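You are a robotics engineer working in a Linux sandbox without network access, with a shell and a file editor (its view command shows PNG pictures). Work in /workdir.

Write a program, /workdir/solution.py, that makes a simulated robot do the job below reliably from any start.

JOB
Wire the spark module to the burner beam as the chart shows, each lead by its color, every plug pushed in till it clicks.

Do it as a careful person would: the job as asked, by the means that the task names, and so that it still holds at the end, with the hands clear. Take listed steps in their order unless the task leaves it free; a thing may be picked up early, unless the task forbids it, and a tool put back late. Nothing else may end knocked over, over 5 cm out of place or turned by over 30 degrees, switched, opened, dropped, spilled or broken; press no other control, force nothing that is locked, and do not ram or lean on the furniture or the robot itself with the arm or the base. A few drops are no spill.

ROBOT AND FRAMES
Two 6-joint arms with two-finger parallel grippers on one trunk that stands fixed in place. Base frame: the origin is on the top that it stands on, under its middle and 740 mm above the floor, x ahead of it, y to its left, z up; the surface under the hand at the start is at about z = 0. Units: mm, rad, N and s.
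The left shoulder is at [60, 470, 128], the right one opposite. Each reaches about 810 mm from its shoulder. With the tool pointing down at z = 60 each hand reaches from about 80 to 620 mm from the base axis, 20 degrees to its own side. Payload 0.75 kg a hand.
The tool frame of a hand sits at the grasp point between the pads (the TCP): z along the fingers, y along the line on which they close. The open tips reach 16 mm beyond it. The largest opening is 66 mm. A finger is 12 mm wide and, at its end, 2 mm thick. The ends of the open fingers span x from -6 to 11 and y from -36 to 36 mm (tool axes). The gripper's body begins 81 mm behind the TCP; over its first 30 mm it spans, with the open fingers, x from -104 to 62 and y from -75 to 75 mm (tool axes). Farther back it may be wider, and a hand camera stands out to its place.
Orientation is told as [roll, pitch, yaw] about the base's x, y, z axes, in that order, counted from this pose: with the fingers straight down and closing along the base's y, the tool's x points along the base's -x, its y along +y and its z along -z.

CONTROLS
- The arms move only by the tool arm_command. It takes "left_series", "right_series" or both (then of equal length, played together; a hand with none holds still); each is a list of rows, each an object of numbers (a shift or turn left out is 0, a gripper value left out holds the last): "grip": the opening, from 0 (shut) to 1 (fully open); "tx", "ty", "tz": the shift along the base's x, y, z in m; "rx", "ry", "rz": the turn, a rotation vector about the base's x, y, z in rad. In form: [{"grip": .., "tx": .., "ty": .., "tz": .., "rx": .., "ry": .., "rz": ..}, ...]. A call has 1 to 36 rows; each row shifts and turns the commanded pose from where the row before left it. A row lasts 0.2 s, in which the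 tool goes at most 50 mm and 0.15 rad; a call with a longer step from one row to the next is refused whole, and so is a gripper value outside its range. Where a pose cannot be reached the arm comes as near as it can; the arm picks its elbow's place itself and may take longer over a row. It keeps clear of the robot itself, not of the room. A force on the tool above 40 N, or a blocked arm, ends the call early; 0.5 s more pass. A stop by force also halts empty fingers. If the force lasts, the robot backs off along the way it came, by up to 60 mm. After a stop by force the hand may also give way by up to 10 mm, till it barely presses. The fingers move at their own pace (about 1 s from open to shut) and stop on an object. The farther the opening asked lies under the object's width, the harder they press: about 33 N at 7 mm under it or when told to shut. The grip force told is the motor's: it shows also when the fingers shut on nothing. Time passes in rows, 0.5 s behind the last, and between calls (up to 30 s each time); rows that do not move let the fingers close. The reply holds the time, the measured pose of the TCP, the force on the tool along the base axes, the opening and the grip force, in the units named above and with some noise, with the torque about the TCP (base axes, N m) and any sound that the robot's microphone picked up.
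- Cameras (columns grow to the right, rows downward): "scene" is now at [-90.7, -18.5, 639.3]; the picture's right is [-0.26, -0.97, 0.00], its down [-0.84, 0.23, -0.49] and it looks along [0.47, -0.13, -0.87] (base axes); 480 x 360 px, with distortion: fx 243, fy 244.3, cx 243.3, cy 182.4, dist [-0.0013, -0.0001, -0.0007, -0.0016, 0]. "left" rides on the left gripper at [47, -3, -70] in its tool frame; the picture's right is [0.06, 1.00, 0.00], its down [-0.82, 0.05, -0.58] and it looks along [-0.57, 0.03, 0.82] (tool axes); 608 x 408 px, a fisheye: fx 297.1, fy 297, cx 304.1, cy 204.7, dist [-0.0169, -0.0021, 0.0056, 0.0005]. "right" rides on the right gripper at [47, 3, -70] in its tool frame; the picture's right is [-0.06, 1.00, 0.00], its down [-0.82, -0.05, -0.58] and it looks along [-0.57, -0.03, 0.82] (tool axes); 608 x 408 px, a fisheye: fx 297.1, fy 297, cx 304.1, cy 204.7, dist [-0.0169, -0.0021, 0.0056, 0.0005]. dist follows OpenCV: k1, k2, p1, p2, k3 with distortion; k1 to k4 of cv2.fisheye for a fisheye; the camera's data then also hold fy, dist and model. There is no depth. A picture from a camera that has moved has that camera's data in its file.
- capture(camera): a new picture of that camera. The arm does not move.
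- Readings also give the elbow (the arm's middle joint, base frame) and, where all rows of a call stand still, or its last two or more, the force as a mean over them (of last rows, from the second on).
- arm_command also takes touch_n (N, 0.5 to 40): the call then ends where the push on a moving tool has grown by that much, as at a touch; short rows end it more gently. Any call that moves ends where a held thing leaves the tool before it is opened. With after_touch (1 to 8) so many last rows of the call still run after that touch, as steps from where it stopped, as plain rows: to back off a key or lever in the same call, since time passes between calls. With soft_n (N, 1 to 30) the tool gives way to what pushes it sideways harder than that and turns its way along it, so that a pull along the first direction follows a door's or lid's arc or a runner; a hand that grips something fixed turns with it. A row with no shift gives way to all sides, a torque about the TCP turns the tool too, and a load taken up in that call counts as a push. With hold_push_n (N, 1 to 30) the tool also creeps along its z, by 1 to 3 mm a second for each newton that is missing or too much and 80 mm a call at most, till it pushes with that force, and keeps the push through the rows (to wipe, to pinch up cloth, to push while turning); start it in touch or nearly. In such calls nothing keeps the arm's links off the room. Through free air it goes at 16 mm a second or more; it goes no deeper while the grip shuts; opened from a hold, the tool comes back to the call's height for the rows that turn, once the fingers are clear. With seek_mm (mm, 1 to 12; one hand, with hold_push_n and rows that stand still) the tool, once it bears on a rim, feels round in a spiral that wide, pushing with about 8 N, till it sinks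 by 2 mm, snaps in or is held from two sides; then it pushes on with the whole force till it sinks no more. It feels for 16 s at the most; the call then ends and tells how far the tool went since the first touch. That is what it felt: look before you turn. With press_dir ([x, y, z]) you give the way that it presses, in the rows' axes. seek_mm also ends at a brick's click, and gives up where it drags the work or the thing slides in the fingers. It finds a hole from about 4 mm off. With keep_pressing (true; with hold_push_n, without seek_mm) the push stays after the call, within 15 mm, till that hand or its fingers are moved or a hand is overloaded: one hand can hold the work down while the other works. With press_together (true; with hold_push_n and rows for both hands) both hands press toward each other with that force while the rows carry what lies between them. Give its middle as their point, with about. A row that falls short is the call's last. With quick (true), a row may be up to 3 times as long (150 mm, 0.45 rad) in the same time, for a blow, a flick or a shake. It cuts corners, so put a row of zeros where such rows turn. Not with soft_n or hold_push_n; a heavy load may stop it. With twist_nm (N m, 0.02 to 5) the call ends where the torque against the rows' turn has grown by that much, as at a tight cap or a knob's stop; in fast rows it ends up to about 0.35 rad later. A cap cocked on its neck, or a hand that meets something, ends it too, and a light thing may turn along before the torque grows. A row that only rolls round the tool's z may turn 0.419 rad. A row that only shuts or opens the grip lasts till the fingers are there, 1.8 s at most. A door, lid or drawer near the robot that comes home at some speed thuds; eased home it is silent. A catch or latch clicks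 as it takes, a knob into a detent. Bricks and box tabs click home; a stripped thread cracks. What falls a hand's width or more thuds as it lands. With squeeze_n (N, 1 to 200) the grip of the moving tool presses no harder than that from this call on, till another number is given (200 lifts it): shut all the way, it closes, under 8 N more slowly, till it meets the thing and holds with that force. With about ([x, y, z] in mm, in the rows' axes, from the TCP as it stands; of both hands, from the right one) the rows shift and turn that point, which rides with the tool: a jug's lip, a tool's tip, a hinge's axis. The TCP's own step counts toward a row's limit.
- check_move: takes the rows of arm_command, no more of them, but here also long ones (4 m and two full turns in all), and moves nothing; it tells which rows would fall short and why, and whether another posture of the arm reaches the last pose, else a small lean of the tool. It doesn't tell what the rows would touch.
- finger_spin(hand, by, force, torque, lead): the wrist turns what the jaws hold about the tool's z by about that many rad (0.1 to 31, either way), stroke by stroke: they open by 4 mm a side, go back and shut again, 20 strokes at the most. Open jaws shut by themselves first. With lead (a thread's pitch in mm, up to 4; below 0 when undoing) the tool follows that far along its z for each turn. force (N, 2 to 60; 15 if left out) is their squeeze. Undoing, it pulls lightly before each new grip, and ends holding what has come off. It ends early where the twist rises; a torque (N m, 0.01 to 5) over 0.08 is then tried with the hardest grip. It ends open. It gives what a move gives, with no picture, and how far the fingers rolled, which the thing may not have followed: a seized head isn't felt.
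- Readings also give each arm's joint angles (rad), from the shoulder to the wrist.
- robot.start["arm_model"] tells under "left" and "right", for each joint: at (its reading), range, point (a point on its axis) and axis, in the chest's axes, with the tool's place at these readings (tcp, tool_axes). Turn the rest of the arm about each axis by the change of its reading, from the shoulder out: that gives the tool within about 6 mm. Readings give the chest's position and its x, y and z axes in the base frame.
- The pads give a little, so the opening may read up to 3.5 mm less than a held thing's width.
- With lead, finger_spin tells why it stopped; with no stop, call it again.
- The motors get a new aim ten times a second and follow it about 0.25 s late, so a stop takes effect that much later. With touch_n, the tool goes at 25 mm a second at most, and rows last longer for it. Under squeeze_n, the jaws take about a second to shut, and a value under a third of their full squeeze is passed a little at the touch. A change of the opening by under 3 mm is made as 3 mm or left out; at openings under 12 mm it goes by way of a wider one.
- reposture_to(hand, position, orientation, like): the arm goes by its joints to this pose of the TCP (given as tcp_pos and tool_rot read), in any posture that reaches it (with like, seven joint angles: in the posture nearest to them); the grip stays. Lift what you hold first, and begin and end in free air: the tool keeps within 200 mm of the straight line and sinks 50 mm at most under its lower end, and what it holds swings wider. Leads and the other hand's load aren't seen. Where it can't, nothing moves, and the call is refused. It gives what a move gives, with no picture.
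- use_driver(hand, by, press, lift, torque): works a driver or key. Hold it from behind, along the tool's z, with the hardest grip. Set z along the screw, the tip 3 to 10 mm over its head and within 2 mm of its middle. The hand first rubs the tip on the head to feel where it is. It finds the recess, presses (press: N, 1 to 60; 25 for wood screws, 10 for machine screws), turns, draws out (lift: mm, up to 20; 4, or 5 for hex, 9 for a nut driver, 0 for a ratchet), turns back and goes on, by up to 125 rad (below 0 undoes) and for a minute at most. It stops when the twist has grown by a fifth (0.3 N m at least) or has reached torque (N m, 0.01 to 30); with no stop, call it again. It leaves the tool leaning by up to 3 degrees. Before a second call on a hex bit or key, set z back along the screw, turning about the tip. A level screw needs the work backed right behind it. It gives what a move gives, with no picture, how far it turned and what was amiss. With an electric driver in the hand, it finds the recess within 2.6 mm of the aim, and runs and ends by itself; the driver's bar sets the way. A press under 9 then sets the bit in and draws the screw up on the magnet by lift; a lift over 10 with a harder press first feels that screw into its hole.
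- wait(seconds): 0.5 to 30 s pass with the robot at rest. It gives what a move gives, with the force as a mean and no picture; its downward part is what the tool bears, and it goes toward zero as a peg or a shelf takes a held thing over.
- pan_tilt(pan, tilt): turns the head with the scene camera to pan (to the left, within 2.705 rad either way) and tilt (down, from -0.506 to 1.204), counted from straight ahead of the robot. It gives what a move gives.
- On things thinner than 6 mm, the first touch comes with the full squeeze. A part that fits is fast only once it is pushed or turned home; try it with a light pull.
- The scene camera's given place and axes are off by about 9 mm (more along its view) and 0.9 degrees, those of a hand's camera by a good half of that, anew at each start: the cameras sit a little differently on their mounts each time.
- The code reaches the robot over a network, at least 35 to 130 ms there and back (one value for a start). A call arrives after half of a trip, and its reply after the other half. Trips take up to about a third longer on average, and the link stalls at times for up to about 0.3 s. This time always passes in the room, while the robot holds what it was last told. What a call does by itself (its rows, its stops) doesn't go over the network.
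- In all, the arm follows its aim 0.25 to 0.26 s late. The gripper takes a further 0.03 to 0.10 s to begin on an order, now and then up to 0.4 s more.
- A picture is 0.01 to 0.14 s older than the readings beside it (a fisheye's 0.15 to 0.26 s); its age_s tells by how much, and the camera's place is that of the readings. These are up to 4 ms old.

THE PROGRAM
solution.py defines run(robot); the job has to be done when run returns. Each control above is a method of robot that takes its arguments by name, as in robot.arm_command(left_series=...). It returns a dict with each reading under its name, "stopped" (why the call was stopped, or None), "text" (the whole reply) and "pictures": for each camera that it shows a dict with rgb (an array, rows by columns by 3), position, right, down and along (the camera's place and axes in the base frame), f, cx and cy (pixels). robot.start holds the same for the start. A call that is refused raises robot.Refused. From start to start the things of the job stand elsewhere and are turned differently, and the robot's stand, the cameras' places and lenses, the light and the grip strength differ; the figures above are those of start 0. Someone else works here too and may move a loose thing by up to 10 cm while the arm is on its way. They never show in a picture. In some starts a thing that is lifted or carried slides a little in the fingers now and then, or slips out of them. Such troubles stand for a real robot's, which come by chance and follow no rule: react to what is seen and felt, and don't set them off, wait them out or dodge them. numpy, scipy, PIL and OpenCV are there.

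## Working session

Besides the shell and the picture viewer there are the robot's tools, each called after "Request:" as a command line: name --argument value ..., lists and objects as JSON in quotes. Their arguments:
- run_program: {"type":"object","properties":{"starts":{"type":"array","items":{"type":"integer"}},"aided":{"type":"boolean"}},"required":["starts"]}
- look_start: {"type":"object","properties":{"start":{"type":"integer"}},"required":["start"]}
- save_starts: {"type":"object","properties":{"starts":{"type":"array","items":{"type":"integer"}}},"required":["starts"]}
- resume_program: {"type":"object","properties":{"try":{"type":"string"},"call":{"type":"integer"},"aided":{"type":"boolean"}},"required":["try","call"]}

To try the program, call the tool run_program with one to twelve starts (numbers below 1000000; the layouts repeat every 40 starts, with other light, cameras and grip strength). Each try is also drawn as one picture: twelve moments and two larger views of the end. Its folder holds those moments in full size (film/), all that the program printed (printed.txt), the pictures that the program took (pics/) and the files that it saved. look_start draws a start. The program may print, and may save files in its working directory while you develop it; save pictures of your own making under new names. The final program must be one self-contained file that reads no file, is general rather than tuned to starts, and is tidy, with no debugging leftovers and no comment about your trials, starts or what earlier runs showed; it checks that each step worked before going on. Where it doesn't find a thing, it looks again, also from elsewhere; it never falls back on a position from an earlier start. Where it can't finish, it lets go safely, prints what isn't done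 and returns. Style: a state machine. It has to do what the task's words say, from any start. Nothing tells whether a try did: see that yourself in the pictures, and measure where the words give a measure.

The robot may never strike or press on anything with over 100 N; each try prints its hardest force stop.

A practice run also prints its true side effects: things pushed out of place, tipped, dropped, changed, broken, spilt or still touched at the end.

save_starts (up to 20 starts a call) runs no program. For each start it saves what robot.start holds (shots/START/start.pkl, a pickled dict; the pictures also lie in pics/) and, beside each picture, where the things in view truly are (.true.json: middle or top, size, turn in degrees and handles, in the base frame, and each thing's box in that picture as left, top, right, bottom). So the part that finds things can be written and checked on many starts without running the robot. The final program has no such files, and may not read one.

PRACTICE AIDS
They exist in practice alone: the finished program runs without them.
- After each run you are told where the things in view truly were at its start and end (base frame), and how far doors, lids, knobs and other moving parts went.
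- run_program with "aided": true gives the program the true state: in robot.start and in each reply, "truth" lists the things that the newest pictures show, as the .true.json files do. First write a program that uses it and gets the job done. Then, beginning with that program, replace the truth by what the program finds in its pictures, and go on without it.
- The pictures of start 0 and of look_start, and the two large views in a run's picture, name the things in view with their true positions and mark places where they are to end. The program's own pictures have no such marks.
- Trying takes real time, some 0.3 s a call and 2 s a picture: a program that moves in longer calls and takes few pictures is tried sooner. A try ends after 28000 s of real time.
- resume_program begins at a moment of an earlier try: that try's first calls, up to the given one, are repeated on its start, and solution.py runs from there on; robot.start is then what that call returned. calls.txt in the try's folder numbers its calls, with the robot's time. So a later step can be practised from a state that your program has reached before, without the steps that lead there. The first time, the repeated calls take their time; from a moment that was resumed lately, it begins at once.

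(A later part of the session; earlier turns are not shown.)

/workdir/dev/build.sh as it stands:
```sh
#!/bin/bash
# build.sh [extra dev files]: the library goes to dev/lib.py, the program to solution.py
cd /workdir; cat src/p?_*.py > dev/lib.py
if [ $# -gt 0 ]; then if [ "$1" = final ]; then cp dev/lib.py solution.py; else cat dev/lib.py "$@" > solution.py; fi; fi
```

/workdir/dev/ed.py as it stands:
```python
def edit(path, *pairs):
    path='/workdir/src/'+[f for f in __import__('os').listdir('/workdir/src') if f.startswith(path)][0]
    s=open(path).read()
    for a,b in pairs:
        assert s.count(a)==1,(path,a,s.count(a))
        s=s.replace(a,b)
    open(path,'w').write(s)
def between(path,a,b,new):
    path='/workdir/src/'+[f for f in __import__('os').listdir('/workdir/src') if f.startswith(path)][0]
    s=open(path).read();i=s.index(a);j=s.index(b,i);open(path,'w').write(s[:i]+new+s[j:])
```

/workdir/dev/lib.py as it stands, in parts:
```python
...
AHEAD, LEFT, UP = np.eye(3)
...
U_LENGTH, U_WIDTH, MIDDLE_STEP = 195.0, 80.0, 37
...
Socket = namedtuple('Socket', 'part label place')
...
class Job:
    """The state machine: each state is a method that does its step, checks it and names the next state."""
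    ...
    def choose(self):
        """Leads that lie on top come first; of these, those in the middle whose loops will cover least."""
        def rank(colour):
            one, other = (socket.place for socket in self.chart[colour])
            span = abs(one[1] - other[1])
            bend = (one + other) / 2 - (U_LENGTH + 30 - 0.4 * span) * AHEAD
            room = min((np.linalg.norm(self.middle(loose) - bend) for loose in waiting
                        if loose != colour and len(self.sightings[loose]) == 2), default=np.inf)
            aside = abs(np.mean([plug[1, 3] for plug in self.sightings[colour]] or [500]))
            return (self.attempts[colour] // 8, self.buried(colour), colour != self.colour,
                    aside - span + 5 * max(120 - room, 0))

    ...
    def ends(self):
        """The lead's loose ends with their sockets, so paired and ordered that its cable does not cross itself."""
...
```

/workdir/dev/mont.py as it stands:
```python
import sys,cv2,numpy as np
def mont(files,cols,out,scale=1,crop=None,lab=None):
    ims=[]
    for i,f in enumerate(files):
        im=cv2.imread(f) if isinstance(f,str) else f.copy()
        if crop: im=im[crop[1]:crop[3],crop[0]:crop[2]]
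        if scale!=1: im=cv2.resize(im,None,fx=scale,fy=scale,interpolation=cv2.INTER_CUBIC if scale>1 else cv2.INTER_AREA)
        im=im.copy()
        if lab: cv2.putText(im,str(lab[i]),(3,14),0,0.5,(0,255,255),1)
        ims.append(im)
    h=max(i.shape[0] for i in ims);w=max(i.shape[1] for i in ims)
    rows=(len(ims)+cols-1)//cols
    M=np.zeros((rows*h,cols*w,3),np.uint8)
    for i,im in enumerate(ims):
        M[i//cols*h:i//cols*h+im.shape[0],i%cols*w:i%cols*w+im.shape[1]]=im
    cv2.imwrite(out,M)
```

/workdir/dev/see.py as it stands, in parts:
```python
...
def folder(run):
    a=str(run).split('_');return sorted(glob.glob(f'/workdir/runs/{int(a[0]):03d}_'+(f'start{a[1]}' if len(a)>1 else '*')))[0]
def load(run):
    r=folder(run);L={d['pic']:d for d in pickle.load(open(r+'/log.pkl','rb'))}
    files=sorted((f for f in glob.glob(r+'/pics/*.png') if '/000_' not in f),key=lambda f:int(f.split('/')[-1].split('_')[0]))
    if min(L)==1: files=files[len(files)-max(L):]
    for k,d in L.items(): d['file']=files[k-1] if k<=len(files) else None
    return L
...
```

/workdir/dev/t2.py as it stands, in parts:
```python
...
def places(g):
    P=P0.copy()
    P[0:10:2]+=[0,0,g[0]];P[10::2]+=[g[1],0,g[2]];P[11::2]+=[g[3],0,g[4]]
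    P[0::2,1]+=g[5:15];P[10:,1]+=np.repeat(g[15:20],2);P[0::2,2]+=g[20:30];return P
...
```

Request:
run_program --starts '[12,13,14,15,16,17,18,19,20,21,22,23]' --aided true

```text
start 12: the program ran to its end; ended at 109 s after 39 calls; force stops 0; side effects: none; picture: runs/019_start12/film.png
truly, at the start (base frame, mm): red lead middle [280.0, -41.0, 4.0]; red plug middle [396.0, -18.0, 7.0], turned -96.0 degrees; red plug middle [395.0, -99.0, 7.0], turned -103.0 degrees; yellow lead middle [350.0, -320.0, 3.0]; yellow plug middle [467.0, -280.0, 7.0], turned -90.0 degrees; yellow plug middle [467.0, -360.0, 7.0], turned -90.0 degrees; blue lead middle [320.0, 33.0, 3.0]; blue plug middle [411.0, 117.0, 7.0], turned -66.0 degrees; blue plug middle [443.0, 43.0, 7.0], turned -67.0 degrees; white lead middle [228.0, -148.0, 3.0]; white plug middle [351.0, -142.0, 7.0], turned -106.0 degrees; white plug middle [329.0, -219.0, 7.0], turned -106.0 degrees; green lead middle [317.0, 183.0, 3.0]; green plug middle [415.0, 258.0, 7.0], turned -71.0 degrees; green plug middle [441.0, 182.0, 7.0], turned -71.0 degrees
truly, at the end (base frame, mm): red lead middle [280.0, -41.0, 4.0]; red plug middle [396.0, -18.0, 7.0], turned -96.0 degrees; red plug middle [395.0, -99.0, 7.0], turned -103.0 degrees; yellow lead middle [350.0, -320.0, 3.0]; yellow plug middle [467.0, -280.0, 7.0], turned -90.0 degrees; yellow plug middle [467.0, -360.0, 7.0], turned -90.0 degrees; blue lead middle [320.0, 33.0, 3.0]; blue plug middle [411.0, 117.0, 7.0], turned -66.0 degrees; blue plug middle [443.0, 43.0, 7.0], turned -67.0 degrees; white lead middle [228.0, -148.0, 3.0]; white plug middle [351.0, -142.0, 7.0], turned -106.0 degrees; white plug middle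 [329.0, -219.0, 7.0], turned -106.0 degrees; green lead middle [317.0, 183.0, 3.0]; green plug middle [415.0, 258.0, 7.0], turned -71.0 degrees; green plug middle [441.0, 182.0, 7.0], turned -71.0 degrees
Traceback (most recent call last):
  File "solution.py", line 1931, in run
    try: job.run()
         ~~~~~~~^^
  File "solution.py", line 1185, in run
    state = getattr(self, state.name.lower())()
  File "solution.py", line 1916, in g
    try: r = f(job)
             ~^^^^^
  File "solution.py", line 1323, in choose
    colour = min(waiting, key=rank)
  File "solution.py", line 1309, in rank
    bend = (one + other) / 2 - (U_LENGTH + 30 - 0.4 * span) * AHEAD
           ~~~~~~~~~~~~~~^~~
TypeError: unsupported operand type(s) for /: 'tuple' and 'int'
calls 39 pics 17 sim 108.9 real 435

start 13: the program ran to its end; ended at 104 s after 39 calls; force stops 0; side effects: none; picture: runs/019_start13/film.png
truly, at the start (base frame, mm): red lead middle [311.0, 64.0, 3.0]; red plug middle [439.0, 90.0, 7.0], turned -112.0 degrees; red plug middle [408.0, 16.0, 7.0], turned -112.0 degrees; yellow lead middle [185.0, -192.0, 3.0]; yellow plug middle [304.0, -161.0, 7.0], turned -94.0 degrees; yellow plug middle [298.0, -241.0, 7.0], turned -95.0 degrees; blue lead middle [212.0, 141.0, 4.0]; blue plug middle [318.0, 204.0, 7.0], turned -79.0 degrees; blue plug middle [335.0, 124.0, 7.0], turned -79.0 degrees; white lead middle [315.0, -131.0, 3.0]; white plug middle [432.0, -91.0, 7.0], turned -90.0 degrees; white plug middle [432.0, -171.0, 7.0], turned -90.0 degrees; green lead middle [295.0, 161.0, 3.0]; green plug middle [365.0, 262.0, 7.0], turned -52.0 degrees; green plug middle [413.0, 198.0, 7.0], turned -52.0 degrees
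truly, at the end (base frame, mm): red lead middle [311.0, 64.0, 3.0]; red plug middle [439.0, 90.0, 7.0], turned -112.0 degrees; red plug middle [408.0, 16.0, 7.0], turned -112.0 degrees; yellow lead middle [185.0, -192.0, 3.0]; yellow plug middle [304.0, -161.0, 7.0], turned -94.0 degrees; yellow plug middle [298.0, -241.0, 7.0], turned -95.0 degrees; blue lead middle [212.0, 141.0, 4.0]; blue plug middle [318.0, 204.0, 7.0], turned -79.0 degrees; blue plug middle [335.0, 124.0, 7.0], turned -79.0 degrees; white lead middle [315.0, -131.0, 3.0]; white plug middle [432.0, -91.0, 7.0], turned -90.0 degrees; white plug middle [432.0, -171.0, 7.0], turned -90.0 degrees; green lead middle [295.0, 161.0, 3.0]; green plug middle [365.0, 262.0, 7.0], turned -52.0 degrees; green plug middle [413.0, 198.0, 7.0], turned -52.0 degrees
Traceback (most recent call last):
  File "solution.py", line 1931, in run
    try: job.run()
         ~~~~~~~^^
  File "solution.py", line 1185, in run
    state = getattr(self, state.name.lower())()
  File "solution.py", line 1916, in g
    try: r = f(job)
             ~^^^^^
  File "solution.py", line 1323, in choose
    colour = min(waiting, key=rank)
  File "solution.py", line 1309, in rank
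    bend = (one + other) / 2 - (U_LENGTH + 30 - 0.4 * span) * AHEAD
           ~~~~~~~~~~~~~~^~~
TypeError: unsupported operand type(s) for /: 'tuple' and 'int'
calls 39 pics 17 sim 104.3 real 403

start 14: the program ran to its end; ended at 108 s after 39 calls; force stops 0; side effects: none; picture: runs/019_start14/film.png
truly, at the start (base frame, mm): red lead middle [281.0, -16.0, 3.0]; red plug middle [374.0, 66.0, 7.0], turned -68.0 degrees; red plug middle [405.0, -8.0, 7.0], turned -68.0 degrees; yellow lead middle [292.0, -288.0, 3.0]; yellow plug middle [389.0, -211.0, 7.0], turned -71.0 degrees; yellow plug middle [416.0, -287.0, 7.0], turned -71.0 degrees; blue lead middle [297.0, 152.0, 3.0]; blue plug middle [415.0, 189.0, 7.0], turned -91.0 degrees; blue plug middle [413.0, 109.0, 7.0], turned -91.0 degrees; white lead middle [325.0, -150.0, 3.0]; white plug middle [415.0, -66.0, 7.0], turned -66.0 degrees; white plug middle [448.0, -139.0, 7.0], turned -66.0 degrees; green lead middle [212.0, 310.0, 3.0]; green plug middle [319.0, 370.0, 7.0], turned -79.0 degrees; green plug middle [334.0, 292.0, 7.0], turned -79.0 degrees
truly, at the end (base frame, mm): red lead middle [281.0, -16.0, 3.0]; red plug middle [374.0, 66.0, 7.0], turned -68.0 degrees; red plug middle [405.0, -8.0, 7.0], turned -68.0 degrees; yellow lead middle [292.0, -288.0, 3.0]; yellow plug middle [389.0, -211.0, 7.0], turned -71.0 degrees; yellow plug middle [416.0, -287.0, 7.0], turned -71.0 degrees; blue lead middle [297.0, 152.0, 3.0]; blue plug middle [415.0, 189.0, 7.0], turned -91.0 degrees; blue plug middle [413.0, 109.0, 7.0], turned -91.0 degrees; white lead middle [325.0, -150.0, 3.0]; white plug middle [415.0, -66.0, 7.0], turned -66.0 degrees; white plug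 middle [448.0, -139.0, 7.0], turned -66.0 degrees; green lead middle [212.0, 310.0, 3.0]; green plug middle [319.0, 370.0, 7.0], turned -79.0 degrees; green plug middle [334.0, 292.0, 7.0], turned -79.0 degrees
Traceback (most recent call last):
  File "solution.py", line 1931, in run
    try: job.run()
         ~~~~~~~^^
  File "solution.py", line 1185, in run
    state = getattr(self, state.name.lower())()
  File "solution.py", line 1916, in g
    try: r = f(job)
             ~^^^^^
  File "solution.py", line 1323, in choose
    colour = min(waiting, key=rank)
  File "solution.py", line 1309, in rank
    bend = (one + other) / 2 - (U_LENGTH + 30 - 0.4 * span) * AHEAD
           ~~~~~~~~~~~~~~^~~
TypeError: unsupported operand type(s) for /: 'tuple' and 'int'
calls 39 pics 17 sim 107.9 real 422

start 15: the program ran to its end; ended at 111 s after 39 calls; force stops 0; side effects: none; picture: runs/019_start15/film.png
truly, at the start (base frame, mm): red lead middle [320.0, -142.0, 3.0]; red plug middle [424.0, -76.0, 7.0], turned -77.0 degrees; red plug middle [443.0, -154.0, 7.0], turned -77.0 degrees; yellow lead middle [359.0, -426.0, 3.0]; yellow plug middle [474.0, -380.0, 7.0], turned -87.0 degrees; yellow plug middle [478.0, -460.0, 7.0], turned -87.0 degrees; blue lead middle [316.0, 33.0, 3.0]; blue plug middle [422.0, 96.0, 7.0], turned -78.0 degrees; blue plug middle [438.0, 17.0, 7.0], turned -78.0 degrees; white lead middle [302.0, -241.0, 3.0]; white plug middle [423.0, -216.0, 7.0], turned -97.0 degrees; white plug middle [413.0, -295.0, 7.0], turned -97.0 degrees; green lead middle [215.0, 113.0, 3.0]; green plug middle [338.0, 127.0, 7.0], turned -102.0 degrees; green plug middle [321.0, 49.0, 7.0], turned -103.0 degrees
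truly, at the end (base frame, mm): red lead middle [320.0, -142.0, 3.0]; red plug middle [424.0, -76.0, 7.0], turned -77.0 degrees; red plug middle [443.0, -154.0, 7.0], turned -77.0 degrees; yellow lead middle [359.0, -426.0, 3.0]; yellow plug middle [474.0, -380.0, 7.0], turned -87.0 degrees; yellow plug middle [478.0, -460.0, 7.0], turned -87.0 degrees; blue lead middle [316.0, 33.0, 3.0]; blue plug middle [422.0, 96.0, 7.0], turned -78.0 degrees; blue plug middle [438.0, 17.0, 7.0], turned -78.0 degrees; white lead middle [302.0, -241.0, 3.0]; white plug middle [423.0, -216.0, 7.0], turned -97.0 degrees; white plug middle [413.0, -295.0, 7.0], turned -97.0 degrees; green lead middle [215.0, 113.0, 3.0]; green plug middle [338.0, 127.0, 7.0], turned -102.0 degrees; green plug middle [321.0, 49.0, 7.0], turned -103.0 degrees
Traceback (most recent call last):
  File "solution.py", line 1931, in run
    try: job.run()
         ~~~~~~~^^
  File "solution.py", line 1185, in run
    state = getattr(self, state.name.lower())()
  File "solution.py", line 1916, in g
    try: r = f(job)
             ~^^^^^
  File "solution.py", line 1323, in choose
    colour = min(waiting, key=rank)
  File "solution.py", line 1309, in rank
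    bend = (one + other) / 2 - (U_LENGTH + 30 - 0.4 * span) * AHEAD
           ~~~~~~~~~~~~~~^~~
TypeError: unsupported operand type(s) for /: 'tuple' and 'int'
calls 39 pics 17 sim 110.5 real 427

start 16: the program ran to its end; ended at 101 s after 39 calls; force stops 0; side effects: none; picture: runs/019_start16/film.png
truly, at the start (base frame, mm): red lead middle [267.0, -64.0, 3.0]; red plug middle [378.0, -12.0, 7.0], turned -84.0 degrees; red plug middle [387.0, -92.0, 7.0], turned -84.0 degrees; yellow lead middle [257.0, -373.0, 3.0]; yellow plug middle [364.0, -307.0, 7.0], turned -70.0 degrees; yellow plug middle [376.0, -381.0, 7.0], turned -79.0 degrees; blue lead middle [288.0, 89.0, 3.0]; blue plug middle [406.0, 126.0, 7.0], turned -92.0 degrees; blue plug middle [404.0, 45.0, 7.0], turned -92.0 degrees; white lead middle [260.0, -257.0, 3.0]; white plug middle [340.0, -163.0, 7.0], turned -59.0 degrees; white plug middle [381.0, -231.0, 7.0], turned -62.0 degrees; green lead middle [209.0, 257.0, 3.0]; green plug middle [332.0, 257.0, 7.0], turned -109.0 degrees; green plug middle [306.0, 181.0, 7.0], turned -109.0 degrees
truly, at the end (base frame, mm): red lead middle [267.0, -64.0, 3.0]; red plug middle [378.0, -12.0, 7.0], turned -84.0 degrees; red plug middle [387.0, -92.0, 7.0], turned -84.0 degrees; yellow lead middle [257.0, -373.0, 3.0]; yellow plug middle [364.0, -307.0, 7.0], turned -70.0 degrees; yellow plug middle [376.0, -381.0, 7.0], turned -79.0 degrees; blue lead middle [288.0, 89.0, 3.0]; blue plug middle [406.0, 126.0, 7.0], turned -92.0 degrees; blue plug middle [404.0, 45.0, 7.0], turned -92.0 degrees; white lead middle [260.0, -257.0, 3.0]; white plug middle [340.0, -163.0, 7.0], turned -59.0 degrees; white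 plug middle [381.0, -231.0, 7.0], turned -62.0 degrees; green lead middle [209.0, 257.0, 3.0]; green plug middle [332.0, 257.0, 7.0], turned -109.0 degrees; green plug middle [306.0, 181.0, 7.0], turned -109.0 degrees
Traceback (most recent call last):
  File "solution.py", line 1931, in run
    try: job.run()
         ~~~~~~~^^
  File "solution.py", line 1185, in run
    state = getattr(self, state.name.lower())()
  File "solution.py", line 1916, in g
    try: r = f(job)
             ~^^^^^
  File "solution.py", line 1323, in choose
    colour = min(waiting, key=rank)
  File "solution.py", line 1309, in rank
    bend = (one + other) / 2 - (U_LENGTH + 30 - 0.4 * span) * AHEAD
           ~~~~~~~~~~~~~~^~~
TypeError: unsupported operand type(s) for /: 'tuple' and 'int'
calls 39 pics 17 sim 100.5 real 403

start 17: the program ran to its end; ended at 91 s after 37 calls; force stops 0; side effects: none; picture: runs/019_start17/film.png
truly, at the start (base frame, mm): red lead middle [255.0, -87.0, 4.0]; red plug middle [377.0, -82.0, 6.0], turned -106.0 degrees; red plug middle [355.0, -159.0, 7.0], turned -106.0 degrees; yellow lead middle [167.0, -291.0, 4.0]; yellow plug middle [286.0, -317.0, 7.0], turned -123.0 degrees; yellow plug middle [246.0, -387.0, 7.0], turned -122.0 degrees; blue lead middle [169.0, -29.0, 3.0]; blue plug middle [292.0, -15.0, 7.0], turned -102.0 degrees; blue plug middle [275.0, -93.0, 7.0], turned -102.0 degrees; white lead middle [254.0, -252.0, 3.0]; white plug middle [365.0, -198.0, 7.0], turned -83.0 degrees; white plug middle [375.0, -278.0, 7.0], turned -83.0 degrees; green lead middle [260.0, 237.0, 3.0]; green plug middle [382.0, 260.0, 7.0], turned -98.0 degrees; green plug middle [370.0, 181.0, 7.0], turned -98.0 degrees
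truly, at the end (base frame, mm): red lead middle [255.0, -87.0, 4.0]; red plug middle [377.0, -82.0, 6.0], turned -106.0 degrees; red plug middle [355.0, -159.0, 7.0], turned -106.0 degrees; yellow lead middle [167.0, -291.0, 4.0]; yellow plug middle [286.0, -317.0, 7.0], turned -123.0 degrees; yellow plug middle [246.0, -387.0, 7.0], turned -122.0 degrees; blue lead middle [169.0, -29.0, 3.0]; blue plug middle [292.0, -15.0, 7.0], turned -102.0 degrees; blue plug middle [275.0, -93.0, 7.0], turned -102.0 degrees; white lead middle [254.0, -252.0, 3.0]; white plug middle [365.0, -198.0, 7.0], turned -83.0 degrees; white plug middle [375.0, -278.0, 7.0], turned -83.0 degrees; green lead middle [260.0, 237.0, 3.0]; green plug middle [382.0, 260.0, 7.0], turned -98.0 degrees; green plug middle [370.0, 181.0, 7.0], turned -98.0 degrees
Traceback (most recent call last):
  File "solution.py", line 1931, in run
    try: job.run()
         ~~~~~~~^^
  File "solution.py", line 1185, in run
    state = getattr(self, state.name.lower())()
  File "solution.py", line 1916, in g
    try: r = f(job)
             ~^^^^^
  File "solution.py", line 1323, in choose
    colour = min(waiting, key=rank)
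  File "solution.py", line 1309, in rank
    bend = (one + other) / 2 - (U_LENGTH + 30 - 0.4 * span) * AHEAD
           ~~~~~~~~~~~~~~^~~
TypeError: unsupported operand type(s) for /: 'tuple' and 'int'
calls 37 pics 16 sim 90.7 real 367

start 18: the program ran to its end; ended at 103 s after 39 calls; force stops 0; side effects: none; picture: runs/019_start18/film.png
truly, at the start (base frame, mm): red lead middle [269.0, -7.0, 4.0]; red plug middle [393.0, 0.0, 7.0], turned -104.0 degrees; red plug middle [369.0, -78.0, 7.0], turned -103.0 degrees; yellow lead middle [292.0, -285.0, 4.0]; yellow plug middle [417.0, -296.0, 6.0], turned -110.0 degrees; yellow plug middle [381.0, -367.0, 6.0], turned -118.0 degrees; blue lead middle [310.0, 51.0, 3.0]; blue plug middle [396.0, 142.0, 7.0], turned -60.0 degrees; blue plug middle [431.0, 69.0, 7.0], turned -63.0 degrees; white lead middle [266.0, -243.0, 4.0]; white plug middle [345.0, -149.0, 7.0], turned -57.0 degrees; white plug middle [387.0, -215.0, 7.0], turned -61.0 degrees; green lead middle [341.0, 171.0, 3.0]; green plug middle [430.0, 257.0, 7.0], turned -65.0 degrees; green plug middle [464.0, 184.0, 7.0], turned -65.0 degrees
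truly, at the end (base frame, mm): red lead middle [269.0, -7.0, 4.0]; red plug middle [393.0, 0.0, 7.0], turned -104.0 degrees; red plug middle [369.0, -78.0, 7.0], turned -103.0 degrees; yellow lead middle [292.0, -285.0, 4.0]; yellow plug middle [417.0, -296.0, 6.0], turned -110.0 degrees; yellow plug middle [381.0, -367.0, 6.0], turned -118.0 degrees; blue lead middle [310.0, 51.0, 3.0]; blue plug middle [396.0, 142.0, 7.0], turned -60.0 degrees; blue plug middle [431.0, 69.0, 7.0], turned -63.0 degrees; white lead middle [266.0, -243.0, 4.0]; white plug middle [345.0, -149.0, 7.0], turned -57.0 degrees; white plug middle [387.0, -215.0, 7.0], turned -61.0 degrees; green lead middle [341.0, 171.0, 3.0]; green plug middle [430.0, 257.0, 7.0], turned -65.0 degrees; green plug middle [464.0, 184.0, 7.0], turned -65.0 degrees
Traceback (most recent call last):
  File "solution.py", line 1931, in run
    try: job.run()
         ~~~~~~~^^
  File "solution.py", line 1185, in run
    state = getattr(self, state.name.lower())()
  File "solution.py", line 1916, in g
    try: r = f(job)
             ~^^^^^
  File "solution.py", line 1323, in choose
    colour = min(waiting, key=rank)
  File "solution.py", line 1309, in rank
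    bend = (one + other) / 2 - (U_LENGTH + 30 - 0.4 * span) * AHEAD
           ~~~~~~~~~~~~~~^~~
TypeError: unsupported operand type(s) for /: 'tuple' and 'int'
calls 39 pics 17 sim 102.6 real 389

start 19: the program ran to its end; ended at 101 s after 39 calls; force stops 0; side effects: none; picture: runs/019_start19/film.png
truly, at the start (base frame, mm): red lead middle [264.0, -53.0, 4.0]; red plug middle [365.0, 14.0, 6.0], turned -72.0 degrees; red plug middle [388.0, -58.0, 6.0], turned -80.0 degrees; yellow lead middle [341.0, -362.0, 3.0]; yellow plug middle [423.0, -270.0, 7.0], turned -61.0 degrees; yellow plug middle [462.0, -339.0, 7.0], turned -61.0 degrees; blue lead middle [235.0, 128.0, 3.0]; blue plug middle [352.0, 168.0, 7.0], turned -90.0 degrees; blue plug middle [351.0, 87.0, 7.0], turned -90.0 degrees; white lead middle [265.0, -133.0, 3.0]; white plug middle [388.0, -117.0, 7.0], turned -98.0 degrees; white plug middle [372.0, -194.0, 7.0], turned -101.0 degrees; green lead middle [351.0, 349.0, 3.0]; green plug middle [475.0, 352.0, 7.0], turned -107.0 degrees; green plug middle [451.0, 276.0, 7.0], turned -107.0 degrees
truly, at the end (base frame, mm): red lead middle [264.0, -53.0, 4.0]; red plug middle [365.0, 14.0, 6.0], turned -72.0 degrees; red plug middle [388.0, -58.0, 6.0], turned -80.0 degrees; yellow lead middle [341.0, -362.0, 3.0]; yellow plug middle [423.0, -270.0, 7.0], turned -61.0 degrees; yellow plug middle [462.0, -339.0, 7.0], turned -61.0 degrees; blue lead middle [235.0, 128.0, 3.0]; blue plug middle [352.0, 168.0, 7.0], turned -90.0 degrees; blue plug middle [351.0, 87.0, 7.0], turned -90.0 degrees; white lead middle [265.0, -133.0, 3.0]; white plug middle [388.0, -117.0, 7.0], turned -98.0 degrees; white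 plug middle [372.0, -194.0, 7.0], turned -101.0 degrees; green lead middle [351.0, 349.0, 3.0]; green plug middle [475.0, 352.0, 7.0], turned -107.0 degrees; green plug middle [451.0, 276.0, 7.0], turned -107.0 degrees
Traceback (most recent call last):
  File "solution.py", line 1931, in run
    try: job.run()
         ~~~~~~~^^
  File "solution.py", line 1185, in run
    state = getattr(self, state.name.lower())()
  File "solution.py", line 1916, in g
    try: r = f(job)
             ~^^^^^
  File "solution.py", line 1323, in choose
    colour = min(waiting, key=rank)
  File "solution.py", line 1309, in rank
    bend = (one + other) / 2 - (U_LENGTH + 30 - 0.4 * span) * AHEAD
           ~~~~~~~~~~~~~~^~~
TypeError: unsupported operand type(s) for /: 'tuple' and 'int'
calls 39 pics 17 sim 101.0 real 394

start 20: the program ran to its end; ended at 106 s after 39 calls; force stops 0; side effects: none; picture: runs/019_start20/film.png
truly, at the start (base frame, mm): red lead middle [316.0, -66.0, 3.0]; red plug middle [434.0, -29.0, 7.0], turned -91.0 degrees; red plug middle [432.0, -109.0, 7.0], turned -92.0 degrees; yellow lead middle [284.0, -254.0, 3.0]; yellow plug middle [406.0, -268.0, 7.0], turned -115.0 degrees; yellow plug middle [372.0, -340.0, 7.0], turned -115.0 degrees; blue lead middle [192.0, -57.0, 4.0]; blue plug middle [288.0, 28.0, 7.0], turned -64.0 degrees; blue plug middle [309.0, -49.0, 7.0], turned -66.0 degrees; white lead middle [211.0, -137.0, 4.0]; white plug middle [331.0, -126.0, 6.0], turned -102.0 degrees; white plug middle [319.0, -202.0, 7.0], turned -103.0 degrees; green lead middle [333.0, 272.0, 3.0]; green plug middle [456.0, 281.0, 7.0], turned -105.0 degrees; green plug middle [436.0, 203.0, 7.0], turned -105.0 degrees
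truly, at the end (base frame, mm): red lead middle [316.0, -66.0, 3.0]; red plug middle [434.0, -29.0, 7.0], turned -91.0 degrees; red plug middle [432.0, -109.0, 7.0], turned -92.0 degrees; yellow lead middle [284.0, -254.0, 3.0]; yellow plug middle [406.0, -268.0, 7.0], turned -115.0 degrees; yellow plug middle [372.0, -340.0, 7.0], turned -115.0 degrees; blue lead middle [192.0, -57.0, 4.0]; blue plug middle [288.0, 28.0, 7.0], turned -64.0 degrees; blue plug middle [309.0, -49.0, 7.0], turned -66.0 degrees; white lead middle [211.0, -137.0, 4.0]; white plug middle [331.0, -126.0, 6.0], turned -102.0 degrees; white plug middle [319.0, -202.0, 7.0], turned -103.0 degrees; green lead middle [333.0, 272.0, 3.0]; green plug middle [456.0, 281.0, 7.0], turned -105.0 degrees; green plug middle [436.0, 203.0, 7.0], turned -105.0 degrees
Traceback (most recent call last):
  File "solution.py", line 1931, in run
    try: job.run()
         ~~~~~~~^^
  File "solution.py", line 1185, in run
    state = getattr(self, state.name.lower())()
  File "solution.py", line 1916, in g
    try: r = f(job)
             ~^^^^^
  File "solution.py", line 1323, in choose
    colour = min(waiting, key=rank)
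  File "solution.py", line 1309, in rank
    bend = (one + other) / 2 - (U_LENGTH + 30 - 0.4 * span) * AHEAD
           ~~~~~~~~~~~~~~^~~
TypeError: unsupported operand type(s) for /: 'tuple' and 'int'
calls 39 pics 17 sim 106.0 real 424

start 21: the program ran to its end; ended at 110 s after 39 calls; force stops 0; side effects: none; picture: runs/019_start21/film.png
truly, at the start (base frame, mm): red lead middle [311.0, -163.0, 3.0]; red plug middle [420.0, -112.0, 7.0], turned -86.0 degrees; red plug middle [435.0, -191.0, 7.0], turned -86.0 degrees; yellow lead middle [279.0, -273.0, 4.0]; yellow plug middle [402.0, -281.0, 7.0], turned -110.0 degrees; yellow plug middle [371.0, -353.0, 7.0], turned -115.0 degrees; blue lead middle [220.0, 97.0, 3.0]; blue plug middle [344.0, 101.0, 7.0], turned -107.0 degrees; blue plug middle [320.0, 24.0, 7.0], turned -107.0 degrees; white lead middle [258.0, -199.0, 5.0]; white plug middle [379.0, -156.0, 6.0], turned -83.0 degrees; white plug middle [370.0, -225.0, 7.0], turned -81.0 degrees; green lead middle [367.0, 293.0, 3.0]; green plug middle [488.0, 316.0, 7.0], turned -98.0 degrees; green plug middle [477.0, 236.0, 7.0], turned -98.0 degrees
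truly, at the end (base frame, mm): red lead middle [311.0, -163.0, 3.0]; red plug middle [420.0, -112.0, 7.0], turned -86.0 degrees; red plug middle [435.0, -191.0, 7.0], turned -86.0 degrees; yellow lead middle [279.0, -273.0, 4.0]; yellow plug middle [402.0, -281.0, 7.0], turned -110.0 degrees; yellow plug middle [371.0, -353.0, 7.0], turned -115.0 degrees; blue lead middle [220.0, 97.0, 3.0]; blue plug middle [344.0, 101.0, 7.0], turned -107.0 degrees; blue plug middle [320.0, 24.0, 7.0], turned -107.0 degrees; white lead middle [258.0, -199.0, 5.0]; white plug middle [379.0, -156.0, 6.0], turned -83.0 degrees; white plug middle [370.0, -225.0, 7.0], turned -81.0 degrees; green lead middle [367.0, 293.0, 3.0]; green plug middle [488.0, 316.0, 7.0], turned -98.0 degrees; green plug middle [477.0, 236.0, 7.0], turned -98.0 degrees
Traceback (most recent call last):
  File "solution.py", line 1931, in run
    try: job.run()
         ~~~~~~~^^
  File "solution.py", line 1185, in run
    state = getattr(self, state.name.lower())()
  File "solution.py", line 1916, in g
    try: r = f(job)
             ~^^^^^
  File "solution.py", line 1323, in choose
    colour = min(waiting, key=rank)
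  File "solution.py", line 1309, in rank
    bend = (one + other) / 2 - (U_LENGTH + 30 - 0.4 * span) * AHEAD
           ~~~~~~~~~~~~~~^~~
TypeError: unsupported operand type(s) for /: 'tuple' and 'int'
calls 39 pics 17 sim 109.5 real 427

start 22: the program ran to its end; ended at 102 s after 39 calls; force stops 0; side effects: none; picture: runs/019_start22/film.png
truly, at the start (base frame, mm): red lead middle [276.0, -103.0, 4.0]; red plug middle [370.0, -24.0, 7.0], turned -69.0 degrees; red plug middle [400.0, -98.0, 7.0], turned -70.0 degrees; yellow lead middle [257.0, -321.0, 3.0]; yellow plug middle [378.0, -297.0, 7.0], turned -98.0 degrees; yellow plug middle [367.0, -376.0, 7.0], turned -98.0 degrees; blue lead middle [296.0, 52.0, 3.0]; blue plug middle [399.0, 119.0, 7.0], turned -76.0 degrees; blue plug middle [418.0, 41.0, 7.0], turned -76.0 degrees; white lead middle [280.0, -147.0, 4.0]; white plug middle [405.0, -151.0, 7.0], turned -110.0 degrees; white plug middle [375.0, -225.0, 7.0], turned -109.0 degrees; green lead middle [323.0, 212.0, 3.0]; green plug middle [424.0, 284.0, 7.0], turned -74.0 degrees; green plug middle [447.0, 207.0, 7.0], turned -74.0 degrees
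truly, at the end (base frame, mm): red lead middle [276.0, -103.0, 4.0]; red plug middle [370.0, -24.0, 7.0], turned -69.0 degrees; red plug middle [400.0, -98.0, 7.0], turned -70.0 degrees; yellow lead middle [257.0, -321.0, 3.0]; yellow plug middle [378.0, -297.0, 7.0], turned -98.0 degrees; yellow plug middle [367.0, -376.0, 7.0], turned -98.0 degrees; blue lead middle [296.0, 52.0, 3.0]; blue plug middle [399.0, 119.0, 7.0], turned -76.0 degrees; blue plug middle [418.0, 41.0, 7.0], turned -76.0 degrees; white lead middle [280.0, -147.0, 4.0]; white plug middle [405.0, -151.0, 7.0], turned -110.0 degrees; white plug middle [375.0, -225.0, 7.0], turned -109.0 degrees; green lead middle [323.0, 212.0, 3.0]; green plug middle [424.0, 284.0, 7.0], turned -74.0 degrees; green plug middle [447.0, 207.0, 7.0], turned -74.0 degrees
Traceback (most recent call last):
  File "solution.py", line 1931, in run
    try: job.run()
         ~~~~~~~^^
  File "solution.py", line 1185, in run
    state = getattr(self, state.name.lower())()
  File "solution.py", line 1916, in g
    try: r = f(job)
             ~^^^^^
  File "solution.py", line 1323, in choose
    colour = min(waiting, key=rank)
  File "solution.py", line 1309, in rank
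    bend = (one + other) / 2 - (U_LENGTH + 30 - 0.4 * span) * AHEAD
           ~~~~~~~~~~~~~~^~~
TypeError: unsupported operand type(s) for /: 'tuple' and 'int'
calls 39 pics 17 sim 102.1 real 392

start 23: the program ran to its end; ended at 107 s after 39 calls; force stops 0; side effects: none; picture: runs/019_start23/film.png
truly, at the start (base frame, mm): red lead middle [317.0, -33.0, 3.0]; red plug middle [435.0, 2.0, 7.0], turned -92.0 degrees; red plug middle [432.0, -78.0, 7.0], turned -92.0 degrees; yellow lead middle [325.0, -235.0, 3.0]; yellow plug middle [441.0, -192.0, 7.0], turned -89.0 degrees; yellow plug middle [442.0, -272.0, 7.0], turned -89.0 degrees; blue lead middle [313.0, 89.0, 4.0]; blue plug middle [431.0, 126.0, 7.0], turned -90.0 degrees; blue plug middle [429.0, 46.0, 6.0], turned -92.0 degrees; white lead middle [261.0, -183.0, 4.0]; white plug middle [382.0, -158.0, 7.0], turned -98.0 degrees; white plug middle [373.0, -238.0, 6.0], turned -97.0 degrees; green lead middle [316.0, 177.0, 4.0]; green plug middle [410.0, 261.0, 7.0], turned -63.0 degrees; green plug middle [437.0, 185.0, 6.0], turned -68.0 degrees
truly, at the end (base frame, mm): red lead middle [317.0, -33.0, 3.0]; red plug middle [435.0, 2.0, 7.0], turned -92.0 degrees; red plug middle [432.0, -78.0, 7.0], turned -92.0 degrees; yellow lead middle [325.0, -235.0, 3.0]; yellow plug middle [441.0, -192.0, 7.0], turned -89.0 degrees; yellow plug middle [442.0, -272.0, 7.0], turned -89.0 degrees; blue lead middle [313.0, 89.0, 4.0]; blue plug middle [431.0, 126.0, 7.0], turned -90.0 degrees; blue plug middle [429.0, 46.0, 6.0], turned -92.0 degrees; white lead middle [261.0, -183.0, 4.0]; white plug middle [382.0, -158.0, 7.0], turned -98.0 degrees; white plug middle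 [373.0, -238.0, 6.0], turned -97.0 degrees; green lead middle [316.0, 177.0, 4.0]; green plug middle [410.0, 261.0, 7.0], turned -63.0 degrees; green plug middle [437.0, 185.0, 6.0], turned -68.0 degrees
Traceback (most recent call last):
  File "solution.py", line 1931, in run
    try: job.run()
         ~~~~~~~^^
  File "solution.py", line 1185, in run
    state = getattr(self, state.name.lower())()
  File "solution.py", line 1916, in g
    try: r = f(job)
             ~^^^^^
  File "solution.py", line 1323, in choose
    colour = min(waiting, key=rank)
  File "solution.py", line 1309, in rank
    bend = (one + other) / 2 - (U_LENGTH + 30 - 0.4 * span) * AHEAD
           ~~~~~~~~~~~~~~^~~
TypeError: unsupported operand type(s) for /: 'tuple' and 'int'
calls 39 pics 17 sim 107.0 real 410
```

```bash
cd /workdir/dev; python3 - <<'E'
from ed import *
edit('p5',("""            one, other = (socket.place for socket in self.chart[colour])
            span = abs(one[1] - other[1])
            bend = (one + other) / 2 - (U_LENGTH + 30 - 0.4 * span) * AHEAD
""","""            places = np.array([socket.place for socket in self.chart[colour]])
            span = np.ptp(places[:, 1])
            bend = places.mean(0) - (U_LENGTH + 30 - 0.4 * span) * AHEAD
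"""))
E
cat > off.py <<'E'
"""offline restore of a job from a snapshot"""
from lib import *
import pickle as pk
from see import folder
class R:
    class Refused(Exception): pass
def restore(run,n=None,name='choose'):
    f=folder(run);st=pk.load(open(f+'/moves.pkl','rb'))[1];SS=pk.load(open(f+'/snaps.pkl','rb'))
    S=pk.loads(SS[(n,name) if n else sorted(SS)[0]]);r=R();r.start=dict(st,pictures={});job=Job(r)
    for a,d in zip(job.arms,S['arms']):
        vars(a.lag).update(d.pop('lagv'));vars(a.locator).update(d.pop('loc'));vars(a).update(d)
    job.arm=job.arms[S['arm']=='right'];job.chart={c:tuple(Socket(*s) for s in p) for c,p in S['chart'].items()}
    job.seated={Socket(*s) for s in S['seated']};job.clicked=set(job.seated);job.sightings,job.colour,job.plug=S['sightings'],S['colour'],S['plug'];return job
E
cd ..; dev/build.sh dev/debug.py; cd dev; python3 - <<'E'
from off import *
for s in range(12,24):
    j=restore(f'19_{s}');o=[];n=sum(map(len,j.sightings.values()))
    for k in range(5):
        j.choose();o.append(j.colour+('' if all(map(j.direct,j.ends())) else '*'));j.seated|=set(j.chart[j.colour])
    print(s,n,o)
E
```

```text
12 10 ['red', 'white', 'blue', 'yellow*', 'green*']
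13 10 ['red', 'white', 'blue', 'green*', 'yellow*']
14 10 ['red', 'white', 'blue*', 'yellow*', 'green*']
15 10 ['red*', 'white', 'blue', 'green*', 'yellow*']
16 10 ['red', 'white', 'blue*', 'yellow*', 'green*']
17 10 ['red', 'white', 'blue', 'yellow*', 'green*']
18 10 ['white', 'red', 'blue*', 'green*', 'yellow*']
19 10 ['red', 'white', 'blue', 'yellow*', 'green*']
20 10 ['red', 'white', 'blue', 'yellow*', 'green*']
21 10 ['white', 'red*', 'blue*', 'yellow*', 'green*']
22 10 ['red*', 'white', 'blue*', 'yellow*', 'green*']
23 10 ['red', 'white', 'blue*', 'yellow*', 'green*']
```

Request:
run_program --starts '[12,18]' --aided true

```text
start 12: the program ran to its end; ended at 838 s after 443 calls; force stops 0; side effects: none; picture: runs/020_start12/film.png
truly, at the start (base frame, mm): red lead middle [280.0, -41.0, 4.0]; red plug middle [396.0, -18.0, 7.0], turned -96.0 degrees; red plug middle [395.0, -99.0, 7.0], turned -103.0 degrees; yellow lead middle [350.0, -320.0, 3.0]; yellow plug middle [467.0, -280.0, 7.0], turned -90.0 degrees; yellow plug middle [467.0, -360.0, 7.0], turned -90.0 degrees; blue lead middle [320.0, 33.0, 3.0]; blue plug middle [411.0, 117.0, 7.0], turned -66.0 degrees; blue plug middle [443.0, 43.0, 7.0], turned -67.0 degrees; white lead middle [228.0, -148.0, 3.0]; white plug middle [351.0, -142.0, 7.0], turned -106.0 degrees; white plug middle [329.0, -219.0, 7.0], turned -106.0 degrees; green lead middle [317.0, 183.0, 3.0]; green plug middle [415.0, 258.0, 7.0], turned -71.0 degrees; green plug middle [441.0, 182.0, 7.0], turned -71.0 degrees
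truly, at the end (base frame, mm): red lead middle [388.0, 97.0, 15.0]; red plug middle [509.0, 195.0, 32.0], turned -90.0 degrees; red plug middle [477.0, -16.0, 32.0], turned -90.0 degrees; yellow lead middle [379.0, 80.0, 16.0]; yellow plug middle [509.0, 115.0, 32.0], turned -90.0 degrees; yellow plug middle [477.0, 18.0, 32.0], turned -90.0 degrees; blue lead middle [382.0, -169.0, 15.0]; blue plug middle [477.0, -84.0, 32.0], turned -90.0 degrees; white lead middle [396.0, -182.0, 16.0]; white plug middle [477.0, -50.0, 32.0], turned -90.0 degrees; white plug middle [509.0, -305.0, 32.0], turned -90.0 degrees; green lead middle [380.0, -164.0, 17.0]; green plug middle [477.0, -118.0, 32.0], turned -90.0 degrees
SHIFT: the fingers have not closed on the yellow cable alone
SHIFT: the fingers have not closed on the green cable alone
All leads are plugged in as the chart shows.
calls 443 pics 149 sim 837.9 real 859 red:2 PUSH:10 white:2 blue:3 SHIFT:5 yellow:5 RECOVER:2 LAY_DOWN:1 green:4

start 18: the program ran to its end; ended at 830 s after 457 calls; force stops 0; side effects: none; picture: runs/020_start18/film.png
truly, at the start (base frame, mm): red lead middle [269.0, -7.0, 4.0]; red plug middle [393.0, 0.0, 7.0], turned -104.0 degrees; red plug middle [369.0, -78.0, 7.0], turned -103.0 degrees; yellow lead middle [292.0, -285.0, 4.0]; yellow plug middle [417.0, -296.0, 6.0], turned -110.0 degrees; yellow plug middle [381.0, -367.0, 6.0], turned -118.0 degrees; blue lead middle [310.0, 51.0, 3.0]; blue plug middle [396.0, 142.0, 7.0], turned -60.0 degrees; blue plug middle [431.0, 69.0, 7.0], turned -63.0 degrees; white lead middle [266.0, -243.0, 4.0]; white plug middle [345.0, -149.0, 7.0], turned -57.0 degrees; white plug middle [387.0, -215.0,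 7.0], turned -61.0 degrees; green lead middle [341.0, 171.0, 3.0]; green plug middle [430.0, 257.0, 7.0], turned -65.0 degrees; green plug middle [464.0, 184.0, 7.0], turned -65.0 degrees
truly, at the end (base frame, mm): red lead middle [388.0, 97.0, 15.0]; red plug middle [509.0, 195.0, 32.0], turned -89.0 degrees; red plug middle [477.0, -16.0, 32.0], turned -90.0 degrees; yellow lead middle [380.0, 81.0, 16.0]; yellow plug middle [509.0, 115.0, 32.0], turned -90.0 degrees; yellow plug middle [477.0, 18.0, 32.0], turned -90.0 degrees; blue lead middle [389.0, -183.0, 14.0]; blue plug middle [477.0, -84.0, 32.0], turned -90.0 degrees; blue plug middle [509.0, -235.0, 32.0], turned -90.0 degrees; white lead middle [395.0, -183.0, 19.0]; white plug middle [477.0, -50.0, 32.0], turned -90.0 degrees; white plug middle [509.0, -305.0, 32.0], turned -90.0 degrees; green lead middle [379.0, -151.0, 16.0]; green plug middle [477.0, -118.0, 32.0], turned -90.0 degrees; green plug middle [509.0, -170.0, 32.0], turned -90.0 degrees
SHIFT: the fingers have not closed on the white cable alone
SHIFT: the fingers have not closed on the white cable alone
SHIFT: the fingers have not closed on the white cable alone
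SHIFT: the fingers have not closed on the white cable alone
All leads are plugged in as the chart shows.
calls 457 pics 153 sim 829.6 real 891 red:2 PUSH:10 white:7 blue:3 SHIFT:7 green:3 yellow:4 RECOVER:4
```

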